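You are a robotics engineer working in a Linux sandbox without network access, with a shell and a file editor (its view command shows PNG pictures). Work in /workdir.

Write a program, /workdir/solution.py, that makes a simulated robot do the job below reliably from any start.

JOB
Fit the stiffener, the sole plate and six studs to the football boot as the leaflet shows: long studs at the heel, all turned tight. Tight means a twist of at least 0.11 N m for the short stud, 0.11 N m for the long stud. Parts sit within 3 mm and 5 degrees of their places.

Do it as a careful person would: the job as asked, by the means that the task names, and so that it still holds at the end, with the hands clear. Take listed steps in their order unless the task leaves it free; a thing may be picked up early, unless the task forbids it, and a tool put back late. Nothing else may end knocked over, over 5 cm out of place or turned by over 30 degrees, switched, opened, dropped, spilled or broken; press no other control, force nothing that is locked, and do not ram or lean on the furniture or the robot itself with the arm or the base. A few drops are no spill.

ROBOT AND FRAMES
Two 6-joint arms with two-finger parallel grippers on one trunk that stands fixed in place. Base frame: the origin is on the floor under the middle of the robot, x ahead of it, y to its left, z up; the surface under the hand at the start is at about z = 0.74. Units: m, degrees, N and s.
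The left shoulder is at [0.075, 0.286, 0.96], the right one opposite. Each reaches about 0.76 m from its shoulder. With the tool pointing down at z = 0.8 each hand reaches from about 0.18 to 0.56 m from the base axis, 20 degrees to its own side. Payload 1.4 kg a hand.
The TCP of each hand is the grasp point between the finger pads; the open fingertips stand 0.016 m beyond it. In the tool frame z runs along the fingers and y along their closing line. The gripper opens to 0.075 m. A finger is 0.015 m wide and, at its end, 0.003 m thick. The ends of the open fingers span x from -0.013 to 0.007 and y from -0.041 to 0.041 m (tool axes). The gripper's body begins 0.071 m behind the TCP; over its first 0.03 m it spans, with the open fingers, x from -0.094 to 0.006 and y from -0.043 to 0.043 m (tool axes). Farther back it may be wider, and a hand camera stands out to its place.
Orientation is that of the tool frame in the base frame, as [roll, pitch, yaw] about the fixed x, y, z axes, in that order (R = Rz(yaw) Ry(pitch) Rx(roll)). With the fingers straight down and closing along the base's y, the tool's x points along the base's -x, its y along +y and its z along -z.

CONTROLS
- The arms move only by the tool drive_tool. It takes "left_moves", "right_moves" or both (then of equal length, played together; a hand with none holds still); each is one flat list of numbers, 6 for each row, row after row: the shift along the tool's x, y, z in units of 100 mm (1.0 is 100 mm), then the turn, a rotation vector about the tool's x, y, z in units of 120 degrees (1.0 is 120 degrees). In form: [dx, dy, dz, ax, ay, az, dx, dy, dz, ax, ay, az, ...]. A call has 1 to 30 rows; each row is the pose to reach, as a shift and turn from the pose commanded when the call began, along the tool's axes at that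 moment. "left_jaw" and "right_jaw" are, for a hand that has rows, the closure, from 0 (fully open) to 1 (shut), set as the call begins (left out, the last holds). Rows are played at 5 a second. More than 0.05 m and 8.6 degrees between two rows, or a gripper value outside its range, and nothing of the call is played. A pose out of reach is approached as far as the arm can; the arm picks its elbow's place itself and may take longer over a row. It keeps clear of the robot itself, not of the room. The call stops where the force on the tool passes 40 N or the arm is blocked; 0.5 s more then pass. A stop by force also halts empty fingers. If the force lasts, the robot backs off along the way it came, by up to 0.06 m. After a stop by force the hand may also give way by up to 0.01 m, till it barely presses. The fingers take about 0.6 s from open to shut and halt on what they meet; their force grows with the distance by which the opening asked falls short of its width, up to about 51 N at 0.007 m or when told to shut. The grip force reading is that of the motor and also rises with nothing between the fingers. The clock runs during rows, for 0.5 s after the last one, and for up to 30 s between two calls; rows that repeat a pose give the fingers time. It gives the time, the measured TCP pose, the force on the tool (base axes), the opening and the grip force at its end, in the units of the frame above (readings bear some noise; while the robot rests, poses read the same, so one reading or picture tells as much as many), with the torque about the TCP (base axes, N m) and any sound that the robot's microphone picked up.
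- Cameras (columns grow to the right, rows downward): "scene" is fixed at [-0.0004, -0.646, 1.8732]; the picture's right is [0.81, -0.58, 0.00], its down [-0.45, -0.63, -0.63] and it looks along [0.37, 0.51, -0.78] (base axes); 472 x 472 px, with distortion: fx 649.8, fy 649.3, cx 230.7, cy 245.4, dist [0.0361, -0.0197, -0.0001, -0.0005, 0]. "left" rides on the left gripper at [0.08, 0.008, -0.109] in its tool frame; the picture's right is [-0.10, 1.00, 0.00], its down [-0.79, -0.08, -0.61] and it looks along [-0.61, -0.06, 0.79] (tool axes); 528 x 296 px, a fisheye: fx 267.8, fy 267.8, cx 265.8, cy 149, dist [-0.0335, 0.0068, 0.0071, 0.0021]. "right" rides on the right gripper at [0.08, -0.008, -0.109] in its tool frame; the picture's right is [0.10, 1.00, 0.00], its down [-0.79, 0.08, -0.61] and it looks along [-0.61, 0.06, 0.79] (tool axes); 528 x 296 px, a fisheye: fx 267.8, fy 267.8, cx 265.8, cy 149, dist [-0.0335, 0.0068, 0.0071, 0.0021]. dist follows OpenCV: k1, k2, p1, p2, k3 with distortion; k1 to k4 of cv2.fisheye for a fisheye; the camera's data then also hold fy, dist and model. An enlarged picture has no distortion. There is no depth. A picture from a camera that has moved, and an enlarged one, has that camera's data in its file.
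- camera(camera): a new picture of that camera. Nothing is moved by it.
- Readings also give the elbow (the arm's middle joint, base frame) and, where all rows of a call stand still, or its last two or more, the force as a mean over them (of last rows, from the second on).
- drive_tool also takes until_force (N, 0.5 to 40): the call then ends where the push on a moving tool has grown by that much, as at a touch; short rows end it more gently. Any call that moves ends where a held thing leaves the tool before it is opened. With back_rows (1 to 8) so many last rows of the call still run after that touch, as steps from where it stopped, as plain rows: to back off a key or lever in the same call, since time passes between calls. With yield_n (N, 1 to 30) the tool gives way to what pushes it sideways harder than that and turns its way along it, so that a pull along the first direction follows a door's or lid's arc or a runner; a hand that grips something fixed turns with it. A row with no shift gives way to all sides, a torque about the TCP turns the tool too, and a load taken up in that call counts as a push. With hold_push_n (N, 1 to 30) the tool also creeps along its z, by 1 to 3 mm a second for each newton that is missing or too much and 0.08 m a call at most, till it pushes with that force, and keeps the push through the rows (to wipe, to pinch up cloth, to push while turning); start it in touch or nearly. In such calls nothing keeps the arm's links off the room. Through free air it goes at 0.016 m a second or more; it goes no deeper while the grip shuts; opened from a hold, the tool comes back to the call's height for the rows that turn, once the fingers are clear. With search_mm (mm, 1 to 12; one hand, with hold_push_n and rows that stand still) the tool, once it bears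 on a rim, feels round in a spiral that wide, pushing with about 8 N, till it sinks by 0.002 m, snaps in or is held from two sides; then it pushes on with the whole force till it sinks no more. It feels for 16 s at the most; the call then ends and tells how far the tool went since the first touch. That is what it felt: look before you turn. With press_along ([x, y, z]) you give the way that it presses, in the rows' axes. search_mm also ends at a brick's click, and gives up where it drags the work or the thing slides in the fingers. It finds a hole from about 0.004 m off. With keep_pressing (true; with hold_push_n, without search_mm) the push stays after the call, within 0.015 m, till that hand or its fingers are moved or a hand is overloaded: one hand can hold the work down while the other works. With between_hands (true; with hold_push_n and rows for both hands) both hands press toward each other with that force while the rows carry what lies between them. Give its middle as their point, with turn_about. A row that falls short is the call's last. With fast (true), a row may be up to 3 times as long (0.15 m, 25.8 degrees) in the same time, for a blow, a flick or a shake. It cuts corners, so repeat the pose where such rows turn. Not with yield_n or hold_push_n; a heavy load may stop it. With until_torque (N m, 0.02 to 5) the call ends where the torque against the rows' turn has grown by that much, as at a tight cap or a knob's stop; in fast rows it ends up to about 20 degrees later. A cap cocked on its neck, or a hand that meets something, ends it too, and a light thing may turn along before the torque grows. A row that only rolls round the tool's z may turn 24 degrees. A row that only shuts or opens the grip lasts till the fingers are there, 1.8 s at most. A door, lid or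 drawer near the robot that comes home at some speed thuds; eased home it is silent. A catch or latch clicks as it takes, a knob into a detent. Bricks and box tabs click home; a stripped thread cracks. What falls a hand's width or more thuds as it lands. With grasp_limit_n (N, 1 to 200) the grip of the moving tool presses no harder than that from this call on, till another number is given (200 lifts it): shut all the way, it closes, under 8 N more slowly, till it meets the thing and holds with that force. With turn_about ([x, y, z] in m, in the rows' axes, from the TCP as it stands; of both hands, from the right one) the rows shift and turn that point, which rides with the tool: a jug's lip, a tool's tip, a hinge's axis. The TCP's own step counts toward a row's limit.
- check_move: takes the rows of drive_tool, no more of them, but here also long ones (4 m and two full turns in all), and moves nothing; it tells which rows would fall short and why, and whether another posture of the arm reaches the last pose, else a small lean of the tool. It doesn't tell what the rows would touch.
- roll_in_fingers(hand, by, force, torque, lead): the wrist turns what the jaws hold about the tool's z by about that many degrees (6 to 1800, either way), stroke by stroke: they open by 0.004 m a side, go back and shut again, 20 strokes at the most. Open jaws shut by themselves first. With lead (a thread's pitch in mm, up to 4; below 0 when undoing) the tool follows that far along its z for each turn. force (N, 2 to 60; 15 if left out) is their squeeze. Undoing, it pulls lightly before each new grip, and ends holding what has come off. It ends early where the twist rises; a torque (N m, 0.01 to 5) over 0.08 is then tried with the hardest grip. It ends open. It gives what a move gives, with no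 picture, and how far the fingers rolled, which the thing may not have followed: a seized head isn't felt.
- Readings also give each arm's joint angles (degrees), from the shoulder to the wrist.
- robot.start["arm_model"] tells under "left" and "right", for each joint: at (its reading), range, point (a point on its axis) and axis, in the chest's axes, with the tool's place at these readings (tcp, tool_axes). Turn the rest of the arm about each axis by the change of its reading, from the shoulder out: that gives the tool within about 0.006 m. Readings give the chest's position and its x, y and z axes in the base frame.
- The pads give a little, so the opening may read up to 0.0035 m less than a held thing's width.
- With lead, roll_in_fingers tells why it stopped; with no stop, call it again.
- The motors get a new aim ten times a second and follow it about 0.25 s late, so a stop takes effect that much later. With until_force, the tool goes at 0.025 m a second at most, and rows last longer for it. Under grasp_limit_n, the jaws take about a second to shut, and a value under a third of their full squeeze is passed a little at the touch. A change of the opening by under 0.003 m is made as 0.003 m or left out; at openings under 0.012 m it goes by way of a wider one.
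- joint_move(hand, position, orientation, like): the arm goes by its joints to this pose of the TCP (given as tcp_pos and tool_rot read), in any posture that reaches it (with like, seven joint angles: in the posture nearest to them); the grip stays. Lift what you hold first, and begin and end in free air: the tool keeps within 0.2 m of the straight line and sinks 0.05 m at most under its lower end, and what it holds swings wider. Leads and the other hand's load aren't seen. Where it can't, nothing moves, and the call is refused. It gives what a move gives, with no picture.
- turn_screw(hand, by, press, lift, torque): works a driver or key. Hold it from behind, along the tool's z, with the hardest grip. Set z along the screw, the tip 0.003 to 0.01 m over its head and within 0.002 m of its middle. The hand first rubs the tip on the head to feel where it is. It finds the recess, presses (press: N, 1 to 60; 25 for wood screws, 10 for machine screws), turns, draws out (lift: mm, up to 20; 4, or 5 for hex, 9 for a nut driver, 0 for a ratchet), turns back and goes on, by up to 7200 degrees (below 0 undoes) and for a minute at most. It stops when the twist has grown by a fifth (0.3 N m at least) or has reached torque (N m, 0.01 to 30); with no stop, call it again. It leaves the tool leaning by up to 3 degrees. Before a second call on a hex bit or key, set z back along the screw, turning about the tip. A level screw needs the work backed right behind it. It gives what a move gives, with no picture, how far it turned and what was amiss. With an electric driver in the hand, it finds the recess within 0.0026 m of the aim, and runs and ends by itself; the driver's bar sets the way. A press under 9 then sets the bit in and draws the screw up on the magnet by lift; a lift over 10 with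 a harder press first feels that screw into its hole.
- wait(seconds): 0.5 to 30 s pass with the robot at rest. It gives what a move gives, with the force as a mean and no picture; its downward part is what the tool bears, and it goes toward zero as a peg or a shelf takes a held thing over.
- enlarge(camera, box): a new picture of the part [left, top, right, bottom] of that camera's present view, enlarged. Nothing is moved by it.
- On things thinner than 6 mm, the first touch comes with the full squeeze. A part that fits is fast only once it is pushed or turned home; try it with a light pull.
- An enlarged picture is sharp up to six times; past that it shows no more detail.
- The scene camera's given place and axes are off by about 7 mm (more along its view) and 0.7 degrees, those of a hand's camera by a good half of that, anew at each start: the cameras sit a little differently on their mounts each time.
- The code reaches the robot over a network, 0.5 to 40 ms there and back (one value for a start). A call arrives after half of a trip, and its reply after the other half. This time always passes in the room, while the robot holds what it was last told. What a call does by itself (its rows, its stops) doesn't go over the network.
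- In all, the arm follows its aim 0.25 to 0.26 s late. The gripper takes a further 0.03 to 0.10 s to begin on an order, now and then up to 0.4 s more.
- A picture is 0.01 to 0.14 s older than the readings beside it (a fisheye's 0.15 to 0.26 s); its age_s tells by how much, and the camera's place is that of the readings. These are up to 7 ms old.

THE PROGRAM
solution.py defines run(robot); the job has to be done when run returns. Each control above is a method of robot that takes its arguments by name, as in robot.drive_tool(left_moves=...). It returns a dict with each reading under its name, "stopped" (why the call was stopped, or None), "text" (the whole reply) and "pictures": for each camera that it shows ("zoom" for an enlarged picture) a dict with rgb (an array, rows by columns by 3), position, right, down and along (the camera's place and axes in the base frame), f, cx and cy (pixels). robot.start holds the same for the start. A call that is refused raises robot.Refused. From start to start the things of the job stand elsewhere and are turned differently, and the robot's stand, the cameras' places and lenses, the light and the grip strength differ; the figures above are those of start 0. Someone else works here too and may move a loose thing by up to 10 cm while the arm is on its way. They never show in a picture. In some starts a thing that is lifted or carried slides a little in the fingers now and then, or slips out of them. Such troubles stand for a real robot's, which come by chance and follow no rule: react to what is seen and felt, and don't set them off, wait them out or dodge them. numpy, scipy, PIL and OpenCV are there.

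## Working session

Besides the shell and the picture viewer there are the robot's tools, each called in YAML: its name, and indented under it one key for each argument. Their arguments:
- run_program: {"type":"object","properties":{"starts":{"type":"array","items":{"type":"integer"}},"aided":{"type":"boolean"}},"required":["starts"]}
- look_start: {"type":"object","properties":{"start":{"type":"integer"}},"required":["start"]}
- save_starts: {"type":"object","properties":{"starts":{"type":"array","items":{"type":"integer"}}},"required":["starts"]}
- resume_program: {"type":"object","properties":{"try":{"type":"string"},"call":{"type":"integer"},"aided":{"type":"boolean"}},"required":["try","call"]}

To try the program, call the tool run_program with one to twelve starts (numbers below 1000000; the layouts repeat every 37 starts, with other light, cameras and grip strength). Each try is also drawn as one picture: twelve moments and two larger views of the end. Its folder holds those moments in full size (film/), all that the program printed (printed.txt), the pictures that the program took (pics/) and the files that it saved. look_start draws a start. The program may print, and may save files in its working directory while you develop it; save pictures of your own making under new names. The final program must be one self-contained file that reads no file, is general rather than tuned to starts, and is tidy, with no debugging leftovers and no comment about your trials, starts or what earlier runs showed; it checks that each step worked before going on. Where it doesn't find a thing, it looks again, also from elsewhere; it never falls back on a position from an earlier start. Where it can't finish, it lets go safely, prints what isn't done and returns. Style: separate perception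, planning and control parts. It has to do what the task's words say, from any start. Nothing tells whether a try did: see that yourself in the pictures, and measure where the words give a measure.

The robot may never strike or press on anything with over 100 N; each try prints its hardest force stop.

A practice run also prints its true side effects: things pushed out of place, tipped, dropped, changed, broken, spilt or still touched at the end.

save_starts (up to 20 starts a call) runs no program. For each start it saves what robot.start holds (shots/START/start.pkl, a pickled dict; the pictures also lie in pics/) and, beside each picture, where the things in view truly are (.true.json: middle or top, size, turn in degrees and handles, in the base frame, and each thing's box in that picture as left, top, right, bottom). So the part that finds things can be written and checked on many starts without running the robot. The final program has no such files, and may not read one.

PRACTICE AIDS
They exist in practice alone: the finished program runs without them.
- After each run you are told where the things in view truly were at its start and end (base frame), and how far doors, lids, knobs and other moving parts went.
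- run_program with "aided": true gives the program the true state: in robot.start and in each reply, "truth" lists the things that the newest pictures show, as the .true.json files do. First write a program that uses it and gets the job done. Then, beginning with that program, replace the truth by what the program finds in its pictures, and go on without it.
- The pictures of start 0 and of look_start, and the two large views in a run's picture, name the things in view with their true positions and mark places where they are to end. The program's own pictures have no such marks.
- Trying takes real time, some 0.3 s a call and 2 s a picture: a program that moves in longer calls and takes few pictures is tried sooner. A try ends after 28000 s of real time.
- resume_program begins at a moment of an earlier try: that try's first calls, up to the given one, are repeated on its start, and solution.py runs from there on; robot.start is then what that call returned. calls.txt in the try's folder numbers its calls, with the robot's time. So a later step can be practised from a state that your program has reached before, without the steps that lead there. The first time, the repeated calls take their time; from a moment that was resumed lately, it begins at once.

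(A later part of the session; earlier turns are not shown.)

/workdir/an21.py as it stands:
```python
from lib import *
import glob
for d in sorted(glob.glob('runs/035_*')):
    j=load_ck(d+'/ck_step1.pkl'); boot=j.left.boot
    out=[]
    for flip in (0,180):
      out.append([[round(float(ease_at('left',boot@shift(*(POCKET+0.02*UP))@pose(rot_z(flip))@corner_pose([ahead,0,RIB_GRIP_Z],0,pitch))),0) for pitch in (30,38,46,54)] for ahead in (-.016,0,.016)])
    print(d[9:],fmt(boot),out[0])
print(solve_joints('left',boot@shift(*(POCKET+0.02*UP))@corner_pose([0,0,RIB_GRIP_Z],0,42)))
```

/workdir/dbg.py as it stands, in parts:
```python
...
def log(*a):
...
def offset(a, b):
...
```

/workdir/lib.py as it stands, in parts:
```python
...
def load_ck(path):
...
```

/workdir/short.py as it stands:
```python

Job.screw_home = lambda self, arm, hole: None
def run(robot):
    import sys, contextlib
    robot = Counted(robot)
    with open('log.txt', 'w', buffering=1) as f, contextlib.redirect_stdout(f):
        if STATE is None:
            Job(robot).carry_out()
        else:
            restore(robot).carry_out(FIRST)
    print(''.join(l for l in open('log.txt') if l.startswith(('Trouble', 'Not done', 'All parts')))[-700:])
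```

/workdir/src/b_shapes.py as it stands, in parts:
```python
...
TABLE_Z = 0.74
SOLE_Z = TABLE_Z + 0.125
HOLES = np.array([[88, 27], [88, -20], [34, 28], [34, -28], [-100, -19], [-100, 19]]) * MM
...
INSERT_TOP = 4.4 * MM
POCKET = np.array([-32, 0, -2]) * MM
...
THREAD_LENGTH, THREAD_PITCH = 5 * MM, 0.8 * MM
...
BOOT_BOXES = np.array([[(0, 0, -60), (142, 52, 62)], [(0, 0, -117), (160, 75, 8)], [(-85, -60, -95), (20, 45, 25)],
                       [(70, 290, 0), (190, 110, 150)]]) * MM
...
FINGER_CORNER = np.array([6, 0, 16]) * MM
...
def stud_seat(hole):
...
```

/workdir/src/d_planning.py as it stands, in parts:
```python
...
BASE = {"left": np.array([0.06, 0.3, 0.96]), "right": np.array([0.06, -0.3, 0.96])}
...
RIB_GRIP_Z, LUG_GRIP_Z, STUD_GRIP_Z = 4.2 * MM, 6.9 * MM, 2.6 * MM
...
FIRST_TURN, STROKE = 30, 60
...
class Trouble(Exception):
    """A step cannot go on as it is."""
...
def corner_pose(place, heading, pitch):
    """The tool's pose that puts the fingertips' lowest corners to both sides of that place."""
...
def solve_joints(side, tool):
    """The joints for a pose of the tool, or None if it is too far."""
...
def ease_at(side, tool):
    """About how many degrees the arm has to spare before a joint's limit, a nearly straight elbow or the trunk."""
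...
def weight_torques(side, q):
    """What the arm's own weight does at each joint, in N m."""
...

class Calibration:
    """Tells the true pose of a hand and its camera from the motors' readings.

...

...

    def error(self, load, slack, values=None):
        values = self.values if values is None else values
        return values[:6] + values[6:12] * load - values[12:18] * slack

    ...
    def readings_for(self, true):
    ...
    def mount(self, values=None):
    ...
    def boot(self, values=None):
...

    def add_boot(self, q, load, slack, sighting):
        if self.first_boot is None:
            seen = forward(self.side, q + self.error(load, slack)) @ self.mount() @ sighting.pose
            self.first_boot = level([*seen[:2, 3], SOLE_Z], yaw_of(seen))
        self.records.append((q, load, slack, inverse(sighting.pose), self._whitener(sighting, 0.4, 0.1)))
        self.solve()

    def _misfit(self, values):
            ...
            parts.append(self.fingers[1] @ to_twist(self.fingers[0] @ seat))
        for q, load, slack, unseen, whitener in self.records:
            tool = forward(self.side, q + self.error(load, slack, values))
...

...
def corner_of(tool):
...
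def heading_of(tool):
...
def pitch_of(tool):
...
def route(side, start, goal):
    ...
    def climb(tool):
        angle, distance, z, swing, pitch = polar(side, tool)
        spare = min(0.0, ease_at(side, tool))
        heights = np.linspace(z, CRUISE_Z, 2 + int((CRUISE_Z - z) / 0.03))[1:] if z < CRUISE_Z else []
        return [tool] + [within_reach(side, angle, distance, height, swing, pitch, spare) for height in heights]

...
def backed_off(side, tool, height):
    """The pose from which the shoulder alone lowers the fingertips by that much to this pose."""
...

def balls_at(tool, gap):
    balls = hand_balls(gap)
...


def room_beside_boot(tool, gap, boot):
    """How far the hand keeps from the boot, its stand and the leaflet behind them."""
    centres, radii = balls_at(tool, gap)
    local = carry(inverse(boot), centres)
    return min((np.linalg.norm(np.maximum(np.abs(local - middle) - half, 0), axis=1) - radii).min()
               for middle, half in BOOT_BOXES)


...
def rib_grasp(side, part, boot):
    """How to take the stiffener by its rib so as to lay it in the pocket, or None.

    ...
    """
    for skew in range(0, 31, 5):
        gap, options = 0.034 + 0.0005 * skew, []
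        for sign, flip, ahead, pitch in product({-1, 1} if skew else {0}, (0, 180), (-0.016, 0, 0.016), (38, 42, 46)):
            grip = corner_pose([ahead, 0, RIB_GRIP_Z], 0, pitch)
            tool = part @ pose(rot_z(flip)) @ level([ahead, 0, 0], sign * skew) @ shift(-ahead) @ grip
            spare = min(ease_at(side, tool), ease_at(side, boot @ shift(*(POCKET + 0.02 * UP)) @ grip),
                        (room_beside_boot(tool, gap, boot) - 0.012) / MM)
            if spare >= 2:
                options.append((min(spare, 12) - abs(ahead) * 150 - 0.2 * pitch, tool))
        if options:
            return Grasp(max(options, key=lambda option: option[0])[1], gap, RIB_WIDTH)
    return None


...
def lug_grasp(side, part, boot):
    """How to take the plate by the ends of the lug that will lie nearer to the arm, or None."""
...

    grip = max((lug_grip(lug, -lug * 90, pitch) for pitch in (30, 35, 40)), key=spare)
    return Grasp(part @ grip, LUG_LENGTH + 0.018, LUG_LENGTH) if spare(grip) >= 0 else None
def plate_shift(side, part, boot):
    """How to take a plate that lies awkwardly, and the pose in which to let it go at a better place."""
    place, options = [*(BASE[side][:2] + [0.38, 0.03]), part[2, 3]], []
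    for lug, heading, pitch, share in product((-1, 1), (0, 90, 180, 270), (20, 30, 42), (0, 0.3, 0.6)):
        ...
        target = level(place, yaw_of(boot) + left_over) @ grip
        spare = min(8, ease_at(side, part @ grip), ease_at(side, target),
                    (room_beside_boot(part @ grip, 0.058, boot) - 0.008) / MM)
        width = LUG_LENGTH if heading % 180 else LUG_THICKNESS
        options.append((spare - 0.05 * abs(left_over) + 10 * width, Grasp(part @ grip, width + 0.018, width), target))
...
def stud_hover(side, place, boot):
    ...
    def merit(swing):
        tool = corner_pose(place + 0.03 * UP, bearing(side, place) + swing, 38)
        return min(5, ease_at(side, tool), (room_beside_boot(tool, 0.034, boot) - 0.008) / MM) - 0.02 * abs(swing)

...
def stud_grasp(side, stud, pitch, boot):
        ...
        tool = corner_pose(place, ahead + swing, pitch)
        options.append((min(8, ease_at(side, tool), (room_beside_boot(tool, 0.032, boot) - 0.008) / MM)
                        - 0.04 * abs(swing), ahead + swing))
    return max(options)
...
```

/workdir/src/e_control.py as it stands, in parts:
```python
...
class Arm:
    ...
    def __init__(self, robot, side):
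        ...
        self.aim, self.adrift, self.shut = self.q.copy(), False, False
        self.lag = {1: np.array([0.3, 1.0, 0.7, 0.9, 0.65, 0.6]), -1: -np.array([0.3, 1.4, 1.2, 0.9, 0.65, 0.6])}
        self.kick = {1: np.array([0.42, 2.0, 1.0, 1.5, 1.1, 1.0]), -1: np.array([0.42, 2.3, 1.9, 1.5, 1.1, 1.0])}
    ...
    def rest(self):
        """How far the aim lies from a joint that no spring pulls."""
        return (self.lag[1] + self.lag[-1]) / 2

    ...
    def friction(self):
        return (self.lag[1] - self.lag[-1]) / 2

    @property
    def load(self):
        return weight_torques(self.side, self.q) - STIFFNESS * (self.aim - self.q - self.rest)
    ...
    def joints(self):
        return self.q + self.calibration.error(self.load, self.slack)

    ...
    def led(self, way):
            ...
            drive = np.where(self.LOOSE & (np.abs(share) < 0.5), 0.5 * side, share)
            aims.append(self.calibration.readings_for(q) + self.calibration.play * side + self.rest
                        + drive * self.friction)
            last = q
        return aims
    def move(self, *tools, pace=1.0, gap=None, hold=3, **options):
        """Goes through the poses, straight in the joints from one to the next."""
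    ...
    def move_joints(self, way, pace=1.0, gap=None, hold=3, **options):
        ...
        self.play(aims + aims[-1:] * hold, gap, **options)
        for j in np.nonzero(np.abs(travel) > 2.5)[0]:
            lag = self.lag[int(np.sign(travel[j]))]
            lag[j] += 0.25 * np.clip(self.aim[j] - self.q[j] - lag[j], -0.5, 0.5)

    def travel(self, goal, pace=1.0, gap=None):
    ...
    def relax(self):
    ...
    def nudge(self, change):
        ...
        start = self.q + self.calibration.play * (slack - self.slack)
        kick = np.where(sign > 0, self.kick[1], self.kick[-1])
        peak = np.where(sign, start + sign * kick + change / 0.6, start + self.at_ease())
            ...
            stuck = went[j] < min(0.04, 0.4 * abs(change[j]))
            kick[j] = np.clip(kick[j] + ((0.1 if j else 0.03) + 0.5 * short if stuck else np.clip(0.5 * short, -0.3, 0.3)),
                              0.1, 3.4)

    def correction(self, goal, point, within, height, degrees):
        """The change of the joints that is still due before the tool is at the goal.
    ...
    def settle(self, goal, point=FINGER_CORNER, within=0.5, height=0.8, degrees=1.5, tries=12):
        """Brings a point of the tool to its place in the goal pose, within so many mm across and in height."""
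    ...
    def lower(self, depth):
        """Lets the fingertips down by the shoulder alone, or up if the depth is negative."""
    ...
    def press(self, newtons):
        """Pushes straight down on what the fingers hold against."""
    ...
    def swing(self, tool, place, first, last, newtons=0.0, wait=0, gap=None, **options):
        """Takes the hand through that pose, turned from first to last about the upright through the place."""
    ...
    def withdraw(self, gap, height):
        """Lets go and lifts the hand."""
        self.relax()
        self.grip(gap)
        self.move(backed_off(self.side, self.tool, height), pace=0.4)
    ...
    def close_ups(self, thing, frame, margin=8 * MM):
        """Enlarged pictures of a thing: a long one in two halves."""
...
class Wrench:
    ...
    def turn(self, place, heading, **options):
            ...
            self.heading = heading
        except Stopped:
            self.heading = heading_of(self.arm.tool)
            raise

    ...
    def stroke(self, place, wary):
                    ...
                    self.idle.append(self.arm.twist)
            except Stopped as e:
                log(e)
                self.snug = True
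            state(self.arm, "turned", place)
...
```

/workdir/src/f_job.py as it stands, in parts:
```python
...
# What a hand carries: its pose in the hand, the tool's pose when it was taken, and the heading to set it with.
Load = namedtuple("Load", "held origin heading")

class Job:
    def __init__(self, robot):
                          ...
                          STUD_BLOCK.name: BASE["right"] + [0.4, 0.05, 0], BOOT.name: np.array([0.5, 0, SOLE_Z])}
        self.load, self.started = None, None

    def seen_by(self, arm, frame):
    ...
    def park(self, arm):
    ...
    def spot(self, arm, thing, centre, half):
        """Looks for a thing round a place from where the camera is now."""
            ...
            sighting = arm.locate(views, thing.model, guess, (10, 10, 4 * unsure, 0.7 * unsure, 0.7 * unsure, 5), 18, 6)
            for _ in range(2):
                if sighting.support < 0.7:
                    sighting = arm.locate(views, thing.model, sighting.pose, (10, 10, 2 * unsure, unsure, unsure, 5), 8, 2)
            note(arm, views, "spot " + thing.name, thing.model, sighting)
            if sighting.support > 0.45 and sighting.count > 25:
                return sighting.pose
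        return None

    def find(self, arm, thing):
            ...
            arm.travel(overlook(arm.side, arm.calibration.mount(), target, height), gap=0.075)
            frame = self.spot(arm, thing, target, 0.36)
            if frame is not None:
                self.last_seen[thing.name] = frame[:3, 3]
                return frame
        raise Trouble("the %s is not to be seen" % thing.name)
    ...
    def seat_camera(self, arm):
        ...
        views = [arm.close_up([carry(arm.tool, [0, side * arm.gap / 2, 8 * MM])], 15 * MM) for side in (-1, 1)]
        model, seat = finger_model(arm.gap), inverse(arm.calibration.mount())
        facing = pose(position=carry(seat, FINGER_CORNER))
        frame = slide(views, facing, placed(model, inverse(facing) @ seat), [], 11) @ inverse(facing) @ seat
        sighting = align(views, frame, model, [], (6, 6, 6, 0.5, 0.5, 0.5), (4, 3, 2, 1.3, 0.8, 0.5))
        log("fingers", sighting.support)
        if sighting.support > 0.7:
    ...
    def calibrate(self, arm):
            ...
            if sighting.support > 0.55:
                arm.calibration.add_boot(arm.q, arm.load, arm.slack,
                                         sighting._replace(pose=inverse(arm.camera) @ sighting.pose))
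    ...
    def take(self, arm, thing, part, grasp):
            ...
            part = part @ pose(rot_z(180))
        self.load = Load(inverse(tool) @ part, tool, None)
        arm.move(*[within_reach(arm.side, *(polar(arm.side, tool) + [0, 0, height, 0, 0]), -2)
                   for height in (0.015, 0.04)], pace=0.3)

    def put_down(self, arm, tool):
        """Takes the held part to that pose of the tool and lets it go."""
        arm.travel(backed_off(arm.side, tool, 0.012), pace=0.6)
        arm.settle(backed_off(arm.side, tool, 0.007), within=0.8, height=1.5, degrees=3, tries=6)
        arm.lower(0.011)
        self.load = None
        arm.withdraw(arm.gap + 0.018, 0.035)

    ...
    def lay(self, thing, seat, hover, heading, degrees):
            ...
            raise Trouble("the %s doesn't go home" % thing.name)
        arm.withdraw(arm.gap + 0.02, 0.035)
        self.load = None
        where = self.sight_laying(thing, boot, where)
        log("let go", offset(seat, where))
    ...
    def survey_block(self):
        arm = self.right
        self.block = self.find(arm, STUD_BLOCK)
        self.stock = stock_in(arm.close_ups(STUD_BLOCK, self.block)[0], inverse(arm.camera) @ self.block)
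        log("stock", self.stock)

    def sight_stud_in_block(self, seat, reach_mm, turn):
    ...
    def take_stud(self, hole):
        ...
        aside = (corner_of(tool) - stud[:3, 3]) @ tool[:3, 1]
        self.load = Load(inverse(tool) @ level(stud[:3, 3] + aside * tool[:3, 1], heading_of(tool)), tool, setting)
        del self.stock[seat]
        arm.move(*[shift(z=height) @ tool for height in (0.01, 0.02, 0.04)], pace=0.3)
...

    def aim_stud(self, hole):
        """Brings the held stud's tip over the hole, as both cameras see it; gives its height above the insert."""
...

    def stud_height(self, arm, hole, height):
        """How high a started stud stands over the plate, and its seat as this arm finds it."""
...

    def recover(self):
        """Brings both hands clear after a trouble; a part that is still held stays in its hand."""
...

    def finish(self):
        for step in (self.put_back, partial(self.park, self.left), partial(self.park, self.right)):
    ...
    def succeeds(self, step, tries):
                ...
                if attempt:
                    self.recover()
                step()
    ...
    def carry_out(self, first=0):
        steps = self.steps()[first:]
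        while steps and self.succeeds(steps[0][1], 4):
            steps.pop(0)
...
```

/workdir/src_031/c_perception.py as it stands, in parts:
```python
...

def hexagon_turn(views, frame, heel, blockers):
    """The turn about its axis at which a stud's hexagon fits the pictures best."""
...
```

View /workdir/v/a.png

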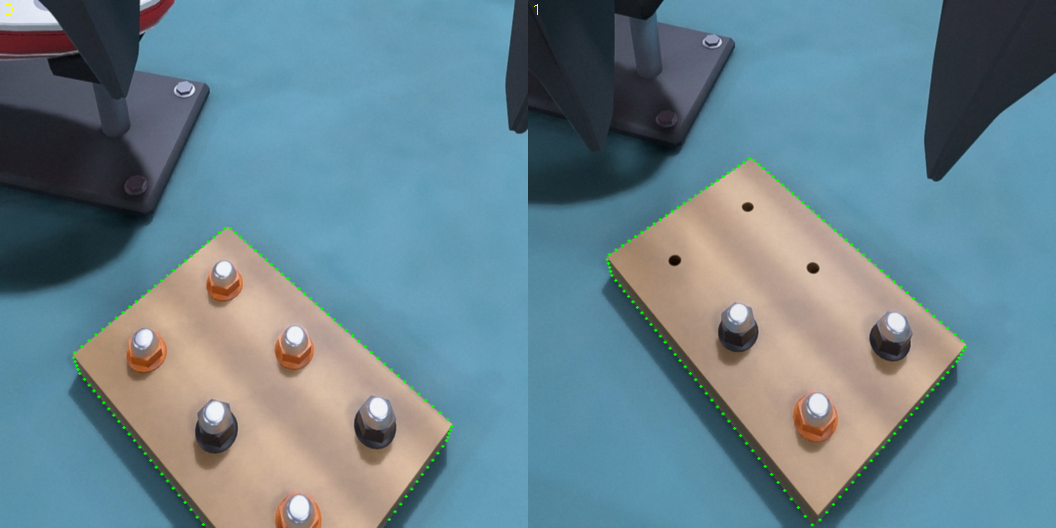

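```bash
cd /workdir && cp -r src src_035 && python - <<'E'
import re
def sub(f,a,b,n=1):
    s=open(f).read(); assert s.count(a)>=1,(f,a); assert n==0 or s.count(a)==n,(f,a,s.count(a)); open(f,'w').write(s.replace(a,b))
P,D,C,J='src/c_perception.py','src/d_planning.py','src/e_control.py','src/f_job.py'
# planning
sub(D,'''class Calibration:''','''def heft(side, q):
    """The joints' friction against the usual: the shoulder's grows with the weight that it bears."""
    return np.r_[1, (2 + max(2, weight_torques(side, q)[1])) / 11.5, 1, 1, 1, 1]


class Calibration:''')
sub(D,'''        spare = min(0.0, ease_at(side, tool))
''','')
sub(D,"swing, pitch, spare) for height in heights]","swing, pitch) for height in heights]")
sub(D,'''    for skew in range(0, 31, 5):
        gap, options = 0.034 + 0.0005 * skew, []
        for sign, flip, ahead, pitch in product({-1, 1} if skew else {0}, (0, 180), (-0.016, 0, 0.016), (38, 42, 46)):
            grip = corner_pose([ahead, 0, RIB_GRIP_Z], 0, pitch)
            tool = part @ pose(rot_z(flip)) @ level([ahead, 0, 0], sign * skew) @ shift(-ahead) @ grip
            spare = min(ease_at(side, tool), ease_at(side, boot @ shift(*(POCKET + 0.02 * UP)) @ grip),
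                        (room_beside_boot(tool, gap, boot) - 0.012) / MM)
            if spare >= 2:
                options.append((min(spare, 12) - abs(ahead) * 150 - 0.2 * pitch, tool))
''','''    for skew in range(0, 31, 5):
        gap, options = 0.034 + 0.0005 * skew, []
        for ahead, pitch in product((-0.016, 0, 0.016), (38, 42, 46, 50)):
            grip = corner_pose([ahead, 0, RIB_GRIP_Z], 0, pitch)
            laying = ease_at(side, boot @ shift(*(POCKET + 0.02 * UP)) @ grip)
            for turn, flip in product({-skew, skew}, (0, 180)):
                tool = part @ pose(rot_z(flip)) @ level([ahead, 0, 0], turn) @ shift(-ahead) @ grip
                taking = ease_beside_boot(side, tool, gap, boot, 0.012)
                if taking >= 2 and laying >= 0:
                    options.append((min(taking, laying, 8) - abs(ahead) * 150 - 0.2 * pitch, tool))
''')
sub(D,'''def room_beside_boot(tool, gap, boot):
    """How far the hand keeps from the boot, its stand and the leaflet behind them."""
    centres, radii = balls_at(tool, gap)
    local = carry(inverse(boot), centres)
    return min((np.linalg.norm(np.maximum(np.abs(local - middle) - half, 0), axis=1) - radii).min()
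               for middle, half in BOOT_BOXES)
''','''def on_boot(frame):
    return frame[2, 3] > SOLE_Z - 0.02


def ease_beside_boot(side, tool, gap, boot, margin=0.008):
    """The arm's ease, or the mm by which a hand at the table clears the boot, its stand and the leaflet."""
    centres, radii = balls_at(tool, gap)
    local = carry(inverse(boot), centres)
    room = min((np.linalg.norm(np.maximum(np.abs(local - middle) - half, 0), axis=1) - radii).min()
               for middle, half in BOOT_BOXES)
    return min(ease_at(side, tool), np.inf if on_boot(tool) else (room - margin) / MM)
''')
sub(D,'''        spare = min(8, ease_at(side, part @ grip), ease_at(side, target),
                    (room_beside_boot(part @ grip, 0.058, boot) - 0.008) / MM)
''','''        spare = min(8, ease_beside_boot(side, part @ grip, 0.058, boot), ease_at(side, target))
''')
sub(D,"place, options = [*(BASE[side][:2] + [0.38, 0.03]), part[2, 3]], []","height = part[2, 3] if not on_boot(part) else boot[2, 3] - SOLE_Z + TABLE_Z\n    place, options = [*(BASE[side][:2] + [0.38, 0.03]), height], []")
sub(D,"min(5, ease_at(side, tool), (room_beside_boot(tool, 0.034, boot) - 0.008) / MM)","min(5, ease_beside_boot(side, tool, 0.034, boot))")
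sub(D,'''        options.append((min(8, ease_at(side, tool), (room_beside_boot(tool, 0.032, boot) - 0.008) / MM)
                        - 0.04 * abs(swing), ahead + swing))''','''        options.append((min(8, ease_beside_boot(side, tool, 0.032, boot)) - 0.04 * abs(swing), ahead + swing))''')
sub(D,"for pitch in (30, 35, 40)), key=spare)","for pitch in (30, 35, 40, 45)), key=spare)")
# control
sub(C,"np.array([0.3, 1.0, 0.7, 0.9, 0.65, 0.6]), -1: -np.array([0.3, 1.4, 1.2, 0.9, 0.65, 0.6])","np.array([0.3, 1.1, 0.65, 0.8, 0.65, 0.6]), -1: -np.array([0.3, 1.5, 1.0, 0.8, 0.65, 0.6])")
sub(C,"return (self.lag[1] + self.lag[-1]) / 2","return (self.lag[1] + self.lag[-1]) / 2 * heft(self.side, self.q)")
sub(C,"return (self.lag[1] - self.lag[-1]) / 2","return (self.lag[1] - self.lag[-1]) / 2 * heft(self.side, self.q)")
sub(C,"def load(self):","def torques(self):")
sub(C,"self.calibration.error(self.load, self.slack)","self.calibration.error(self.torques, self.slack)")
sub(C,'''            aims.append(self.calibration.readings_for(q) + self.calibration.play * side + self.rest
                        + drive * self.friction)
''','''            lead = ((1 + drive) * self.lag[1] + (1 - drive) * self.lag[-1]) / 2 * heft(self.side, q)
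            aims.append(self.calibration.readings_for(q) + self.calibration.play * side + lead)
''')
sub(C,'''        for j in np.nonzero(np.abs(travel) > 2.5)[0]:
            lag = self.lag[int(np.sign(travel[j]))]
            lag[j] += 0.25 * np.clip(self.aim[j] - self.q[j] - lag[j], -0.5, 0.5)
''','''        behind = (self.aim - self.q) / heft(self.side, self.q)
        for j in np.nonzero(np.abs(travel) > 2.5)[0]:
            lag = self.lag[int(np.sign(travel[j]))]
            lag[j] += 0.25 * np.clip(behind[j] - lag[j], -0.5, 0.5)
''')
sub(C,"kick = np.where(sign > 0, self.kick[1], self.kick[-1])","kick = np.where(sign > 0, self.kick[1], self.kick[-1]) * heft(self.side, self.q)")
sub(C,'''            kick[j] = np.clip(kick[j] + ((0.1 if j else 0.03) + 0.5 * short if stuck else np.clip(0.5 * short, -0.3, 0.3)),
                              0.1, 3.4)
''','''            more = (0.1 if j else 0.03) + 0.5 * short if stuck else np.clip(0.5 * short, -0.3, 0.3)
            kick[j] = np.clip(kick[j] + more, 0.1, 3.4)
''')
sub(C,'''        """Lets go and lifts the hand."""
        self.relax()
''','''        """Lets go and lifts the hand."""
''')
sub(C,'''            except Stopped as e:
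                log(e)
''','''            except Stopped:
                log("stroke stopped")
''')
sub(D,"def error(self, load, slack, values=None):","def error(self, torques, slack, values=None):")
sub(D,"values[6:12] * load","values[6:12] * torques")
sub(D,"def add_boot(self, q, load, slack, sighting):","def add_boot(self, q, torques, slack, sighting):")
sub(D,"self.error(load, slack","self.error(torques, slack",2)
sub(D,"self.records.append((q, load, slack,","self.records.append((q, torques, slack,")
sub(D,"for q, load, slack, unseen","for q, torques, slack, unseen")
sub(J,"arm.q, arm.load, arm.slack","arm.q, arm.torques, arm.slack")
# perception
sub(P,'''def hexagon_turn(''','''def fingers_in(views, seat, gap):
    """Sights the fingertips; seat is about where the tool is in the camera's frame."""
    model, sightings = finger_model(gap), []
    for depth in (0, -7 * MM, 7 * MM):
        frame = shift(z=depth) @ seat
        facing = pose(position=carry(frame, FINGER_CORNER))
        within = inverse(facing) @ frame
        frame = slide(views, facing, placed(model, within), [], 11) @ within
        sightings.append(align(views, frame, model, [], (6, 6, 6, 0.5, 0.5, 0.5), (4, 3, 2, 1.3, 0.8, 0.5)))
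        if sightings[-1].support > 0.9:
            break
    return max(sightings, key=lambda sighting: sighting.support)


def hexagon_turn(''')
sub(J,'''        model, seat = finger_model(arm.gap), inverse(arm.calibration.mount())
        facing = pose(position=carry(seat, FINGER_CORNER))
        frame = slide(views, facing, placed(model, inverse(facing) @ seat), [], 11) @ inverse(facing) @ seat
        sighting = align(views, frame, model, [], (6, 6, 6, 0.5, 0.5, 0.5), (4, 3, 2, 1.3, 0.8, 0.5))
''','''        sighting = fingers_in(views, inverse(arm.calibration.mount()), arm.gap)
''')
sub(J,"if sighting.support > 0.45 and sighting.count > 25:","if sighting.support > (0.45 if thing is BOOT else 0.78) and sighting.count > 25:")
sub(J,"                if sighting.support < 0.7:\n","                if sighting.support < 0.8:\n")
sub(J,'''            frame = self.spot(arm, thing, target, 0.36)
''','''            frame = self.spot(arm, thing, target, 0.36)
            if frame is None and thing.name in self.carried:
                frame = self.spot(arm, thing._replace(level=SOLE_Z), arm.boot[:3, 3], 0.2)
''')
sub(J,"        self.load, self.started = None, None\n","        self.load, self.started, self.carried = None, None, set()\n")
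sub(J,'''        self.load = Load(inverse(tool) @ part, tool, None)
''','''        self.load = Load(thing.name, inverse(tool) @ part, tool, None)
        self.carried.add(thing.name)
''')
sub(J,'''                   for height in (0.015, 0.04)], pace=0.3)
''','''                   for height in (0.015, 0.04)], pace=0.3)
        if on_boot(part):
            self.park(arm)
''')
sub(J,'''Load = namedtuple("Load", "held origin heading")''','''Load = namedtuple("Load", "name held origin heading")''')
sub(J,'''        self.load = Load(inverse(tool) @ level(stud[:3, 3] + aside * tool[:3, 1], heading_of(tool)), tool, setting)
''','''        stud = level(stud[:3, 3] + aside * tool[:3, 1], heading_of(tool))
        self.load = Load("stud", inverse(tool) @ stud, tool, setting)
''')
sub(J,'''        arm.lower(0.011)
        self.load = None
''','''        arm.lower(0.011)
        self.let_go(arm)
''')
sub(J,'''    def put_down(self, arm, tool):''','''    def let_go(self, arm):
        """Notes that the hand's load stays where the hand is."""
        self.last_seen[self.load.name], self.load = corner_of(arm.tool), None

    def put_down(self, arm, tool):''')
sub(J,'''        arm.withdraw(arm.gap + 0.02, 0.035)
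        self.load = None
''','''        self.let_go(arm)
        arm.withdraw(arm.gap + 0.02, 0.035)
''')
sub(J,'''        self.block = self.find(arm, STUD_BLOCK)
        self.stock = stock_in(arm.close_ups(STUD_BLOCK, self.block)[0], inverse(arm.camera) @ self.block)
        log("stock", self.stock)
''','''        for _ in range(2):
            self.block = self.find(arm, STUD_BLOCK)
            self.stock = stock_in(arm.close_ups(STUD_BLOCK, self.block)[0], inverse(arm.camera) @ self.block)
            log("stock", self.stock)
            if len(self.stock) + len(self.fitted) == len(HOLES):
                break
''')
s=open(J).read()
a=s.index("    def aim_stud(self, hole):"); b=s.index("    def stud_height(")
s=s[:a]+'''    def sight_held_stud(self, hole):
        """Where the stud in the right hand is on the boot, as both cameras see it."""
        arm = self.right
        guess = inverse(arm.boot) @ arm.tool @ self.load.held
        own = self.sight_stud(arm, hole, guess)[0]
        if own.support < 0.5:
            wider = self.sight_stud(arm, hole, guess, 9, (3, 3, 4, 8, 8, 4))[0]
            own = max(own, wider, key=lambda sighting: sighting.support)
        where = fused([own, self.sight_stud(self.left, hole, own.pose)[0]])
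        slid = inverse(guess) @ where
        log("held", offset(stud_seat(hole), where), "slid", offset(guess, where))
        if norm(slid[:3, 3]) > 5 * MM or tilt_of(slid) > 5:
            self.load = self.load._replace(held=self.load.held @ slid)
            raise Trouble("a stud has slid in the fingers")
        return where

    def aim_stud(self, hole):
        """Brings the held stud's tip over the hole; gives its height above the insert."""
        arm, tip = self.right, np.array([0, 0, -THREAD_LENGTH])
        point = carry(self.load.held, tip)
        for _ in range(7):
            miss = np.r_[HOLES[hole], INSERT_TOP] - carry(self.sight_held_stud(hole), tip)
            goal = backed_off(arm.side, shift(*(arm.boot[:3, :3] @ miss)) @ arm.tool, 0.004)
            if not arm.correction(goal, point, 0.45, 2.0, 3).any():
                break
            arm.settle(goal, point, 0.3, 1.5, 3, tries=5)
        return -miss[2]

    def start_stud(self, hole):
        """Sets the held stud into its thread, tries it with a light pull and lets it go."""
        arm, held, seat = self.right, self.load.held, stud_seat(hole)
        upright = level((arm.boot @ seat)[:3, 3], self.load.heading) @ inverse(held)
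        arm.travel(backed_off(arm.side, upright, 0.035), pace=0.6)
        for _ in range(4):
            arm.move(backed_off(arm.side, shift(z=0.005) @ upright, 0.007), pace=0.3)
            arm.lower(self.aim_stud(hole) + 0.003)
            arm.press(4)
            log("pressed", "model", offset(seat, inverse(arm.boot) @ arm.tool @ held))
            arm.swing(arm.tool, (arm.tool @ held)[:3, 3], 0, -FIRST_TURN, 4)
            arm.relax()
            height = corner_of(arm.tool)[2]
            arm.lower(-0.01)
            log("pulled", (corner_of(arm.tool)[2] - height) * 1e3)
            if corner_of(arm.tool)[2] - height < 0.003 and is_started(inverse(seat) @ self.sight_held_stud(hole)):
                self.load, self.started = None, heading_of(arm.tool) - yaw_of(arm.boot)
                return arm.withdraw(0.03, 0.025)
        raise Trouble("a stud doesn't take in its thread")

'''+s[b:]
a=s.index("    def recover(self):"); b=s.index("    def finish(")
s=s[:a]+'''    def recover(self, afresh):
        """Brings both hands clear after a trouble. A held part stays in its hand, unless it is to be taken afresh."""
        self.block = None
        carrier = self.right if self.load and self.load.name == "stud" else self.left
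        if self.load:
            carrier.grip(0.0)
            if not carrier.holds:
                self.let_go(carrier)
        for arm in sorted((self.left, self.right), key=lambda arm: corner_of(arm.tool)[2]):
            if not (self.load and arm is carrier):
                arm.grip(min(0.075, arm.gap + 0.018))
            self.park(arm)
        if afresh and carrier is self.left:
            self.put_back()

    def put_back(self):
        """Lays what is still held where it was taken."""
        for arm in (self.left, self.right):
            if self.load and arm.holds:
                self.put_down(arm, self.load.origin)

'''+s[b:]
s=s.replace("self.recover()","self.recover(afresh=attempt % 2 == 0)").replace("self.succeeds(steps[0][1], 4)","self.succeeds(steps[0][1], 6)")
open(J,'w').write(s)
sub(D,'''def balls_at(''','''def is_started(offset):
    """Whether a stud, that far off its seat, stands in its insert."""
    return norm(offset[:2, 3]) < 1.5 * MM and offset[2, 3] < 4.8 * MM


def balls_at(''')
E
./build.sh dbg.py short.py && python an21.py | tail -1 && python - <<'E'
from lib import *
j=load_ck('runs/035_start15/ck_step1.pkl')
g=rib_grasp('left',level([.644,.248,.737],65),j.left.boot); print(g and (pitch_of(g.tool),g.gap))
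g=rib_grasp('left',j.left.boot@shift(*POCKET),j.left.boot); print(g and (pitch_of(g.tool),g.gap))
g=lug_grasp('left',j.left.boot,j.left.boot); print(g and (pitch_of(g.tool),g.gap))
E
```

```text
[-21.91  51.15  52.57  57.37 -38.23  61.03]
None
(np.float64(50.0), 0.034)
(np.float64(35.00000000000001), 0.057999999999999996)
```

```bash
cd /workdir && python - <<'E'
from lib import *
j=load_ck('runs/035_start15/ck_step1.pkl'); boot=j.left.boot; part=level([.644,.248,.737],65)
for turn in (-30,-15,0):
  for pitch in (42,46,50):
    grip = corner_pose([-.016, 0, RIB_GRIP_Z], 0, pitch)
    tool = part @ level([-.016, 0, 0], turn) @ shift(.016) @ grip
    print(turn,pitch,ease_at('left',tool),ease_beside_boot('left',tool,.05,boot,.012),solve_joints('left',tool))
E
cat t7.py
```

```text
-30 42 12.254732715087734 -10.852494926496956 [-12.78  62.61  66.51  19.71  29.7  -39.32]
-30 46 14.953242297195992 -12.397431372335735 [-13.74  61.03  71.91  12.73  32.73 -38.37]
-30 50 17.314382316357616 -17.92753219180494 [-14.68  59.98  76.63   5.76  35.74 -37.14]
-15 42 3.4044658904399334 -28.0 [-14.12  70.68  48.81  39.06  37.01 -56.86]
-15 46 6.005239745529696 -28.0 [-15.24  68.97  54.01  33.57  40.78 -56.41]
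-15 50 8.207154531310778 -28.0 [-16.33  67.8   58.41  28.22  44.55 -55.71]
0 42 -inf -inf None
0 46 -inf -inf None
0 50 -inf -inf None
from lib import *
boot=level([.531,0,SOLE_Z],-90)
L=pickle.load(open('layouts.pkl','rb'))
rng=np.random.default_rng(0)
mount=pose(np.array([[0,1,0],[-.79,0,-.61],[-.61,0,.79]]).T,CAMERA)
def worst(side,a,b): return min(ease_at(side,t) for t in route(side,a,b))
for moved in (0,.05,.1):
    E=[];bad=0;PE=[]
    for s,l in L.items():
        for rep in range(1 if not moved else 2):
            a=rng.uniform(0,360)
            if 'stud block' in l:
                b=l['stud block']
                B=level(np.array([*b['centre'][:2],TABLE_Z])+rot_z(a)[:,0]*moved,b['yaw'])
                c=carry(inverse(boot),carry(B,BLOCK.corners))
                if not ((np.abs(c[:,0])<.165)&(np.abs(c[:,1])<.08)).any():
                  over=overlook('right',mount,B[:3,3],.42)
                  for k,seat in enumerate(BLOCK_SEATS):
                    st=B@shift(*seat,BLOCK_TOP)@pose(rot_z(30)); hole=(4,0,1,5,2,3)[k]
                    h=stud_hover('right',st[:3,3],boot)
                    pitch,hd,setting=stud_transfer('right',st,boot@stud_seat(hole),boot)
                    g=corner_pose(carry(st,[0,0,STUD_GRIP_Z]),hd,pitch); up=corner_pose(carry(boot@stud_seat(hole),[0,0,.035]),setting,pitch)
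                    e=(ease_at('right',over),worst('right',over,h),ease_at('right',g),ease_at('right',shift(z=.04)@g),worst('right',shift(z=.04)@g,up),sweep('right',(boot@stud_seat(hole))[:3,3],pitch,30)[0],room_beside_boot(g,.032,boot)*1e3)
                    E.append(e)
                    if min(e)<-2: print(' ',s,hole,st[:2,3],pitch,round(hd),np.array(e))
            if 'sole plate' in l:
                b=l['sole plate']; B=level(np.array([*b['centre'][:2],TABLE_Z])+rot_z(a)[:,0]*moved,b['yaw'])
                g=lug_grasp('left',B,boot); over=overlook('left',mount,B[:3,3],.42)
                if g is None:
                    g,t=plate_shift('left',B,boot); print('  shift',s,B[:2,3],b['yaw'],g.width,round(heading_of(g.tool)),round(pitch_of(g.tool)),'%.1f %.1f %.1f'%(worst('left',over,backed_off('left',g.tool,.035)),ease_at('left',g.tool),worst('left',g.tool,t)))
                PE.append((ease_at('left',over),worst('left',over,backed_off('left',g.tool,.035))))
    print(moved,len(E),np.min(E,0),np.percentile(E,5,axis=0),np.min(PE,0))
```

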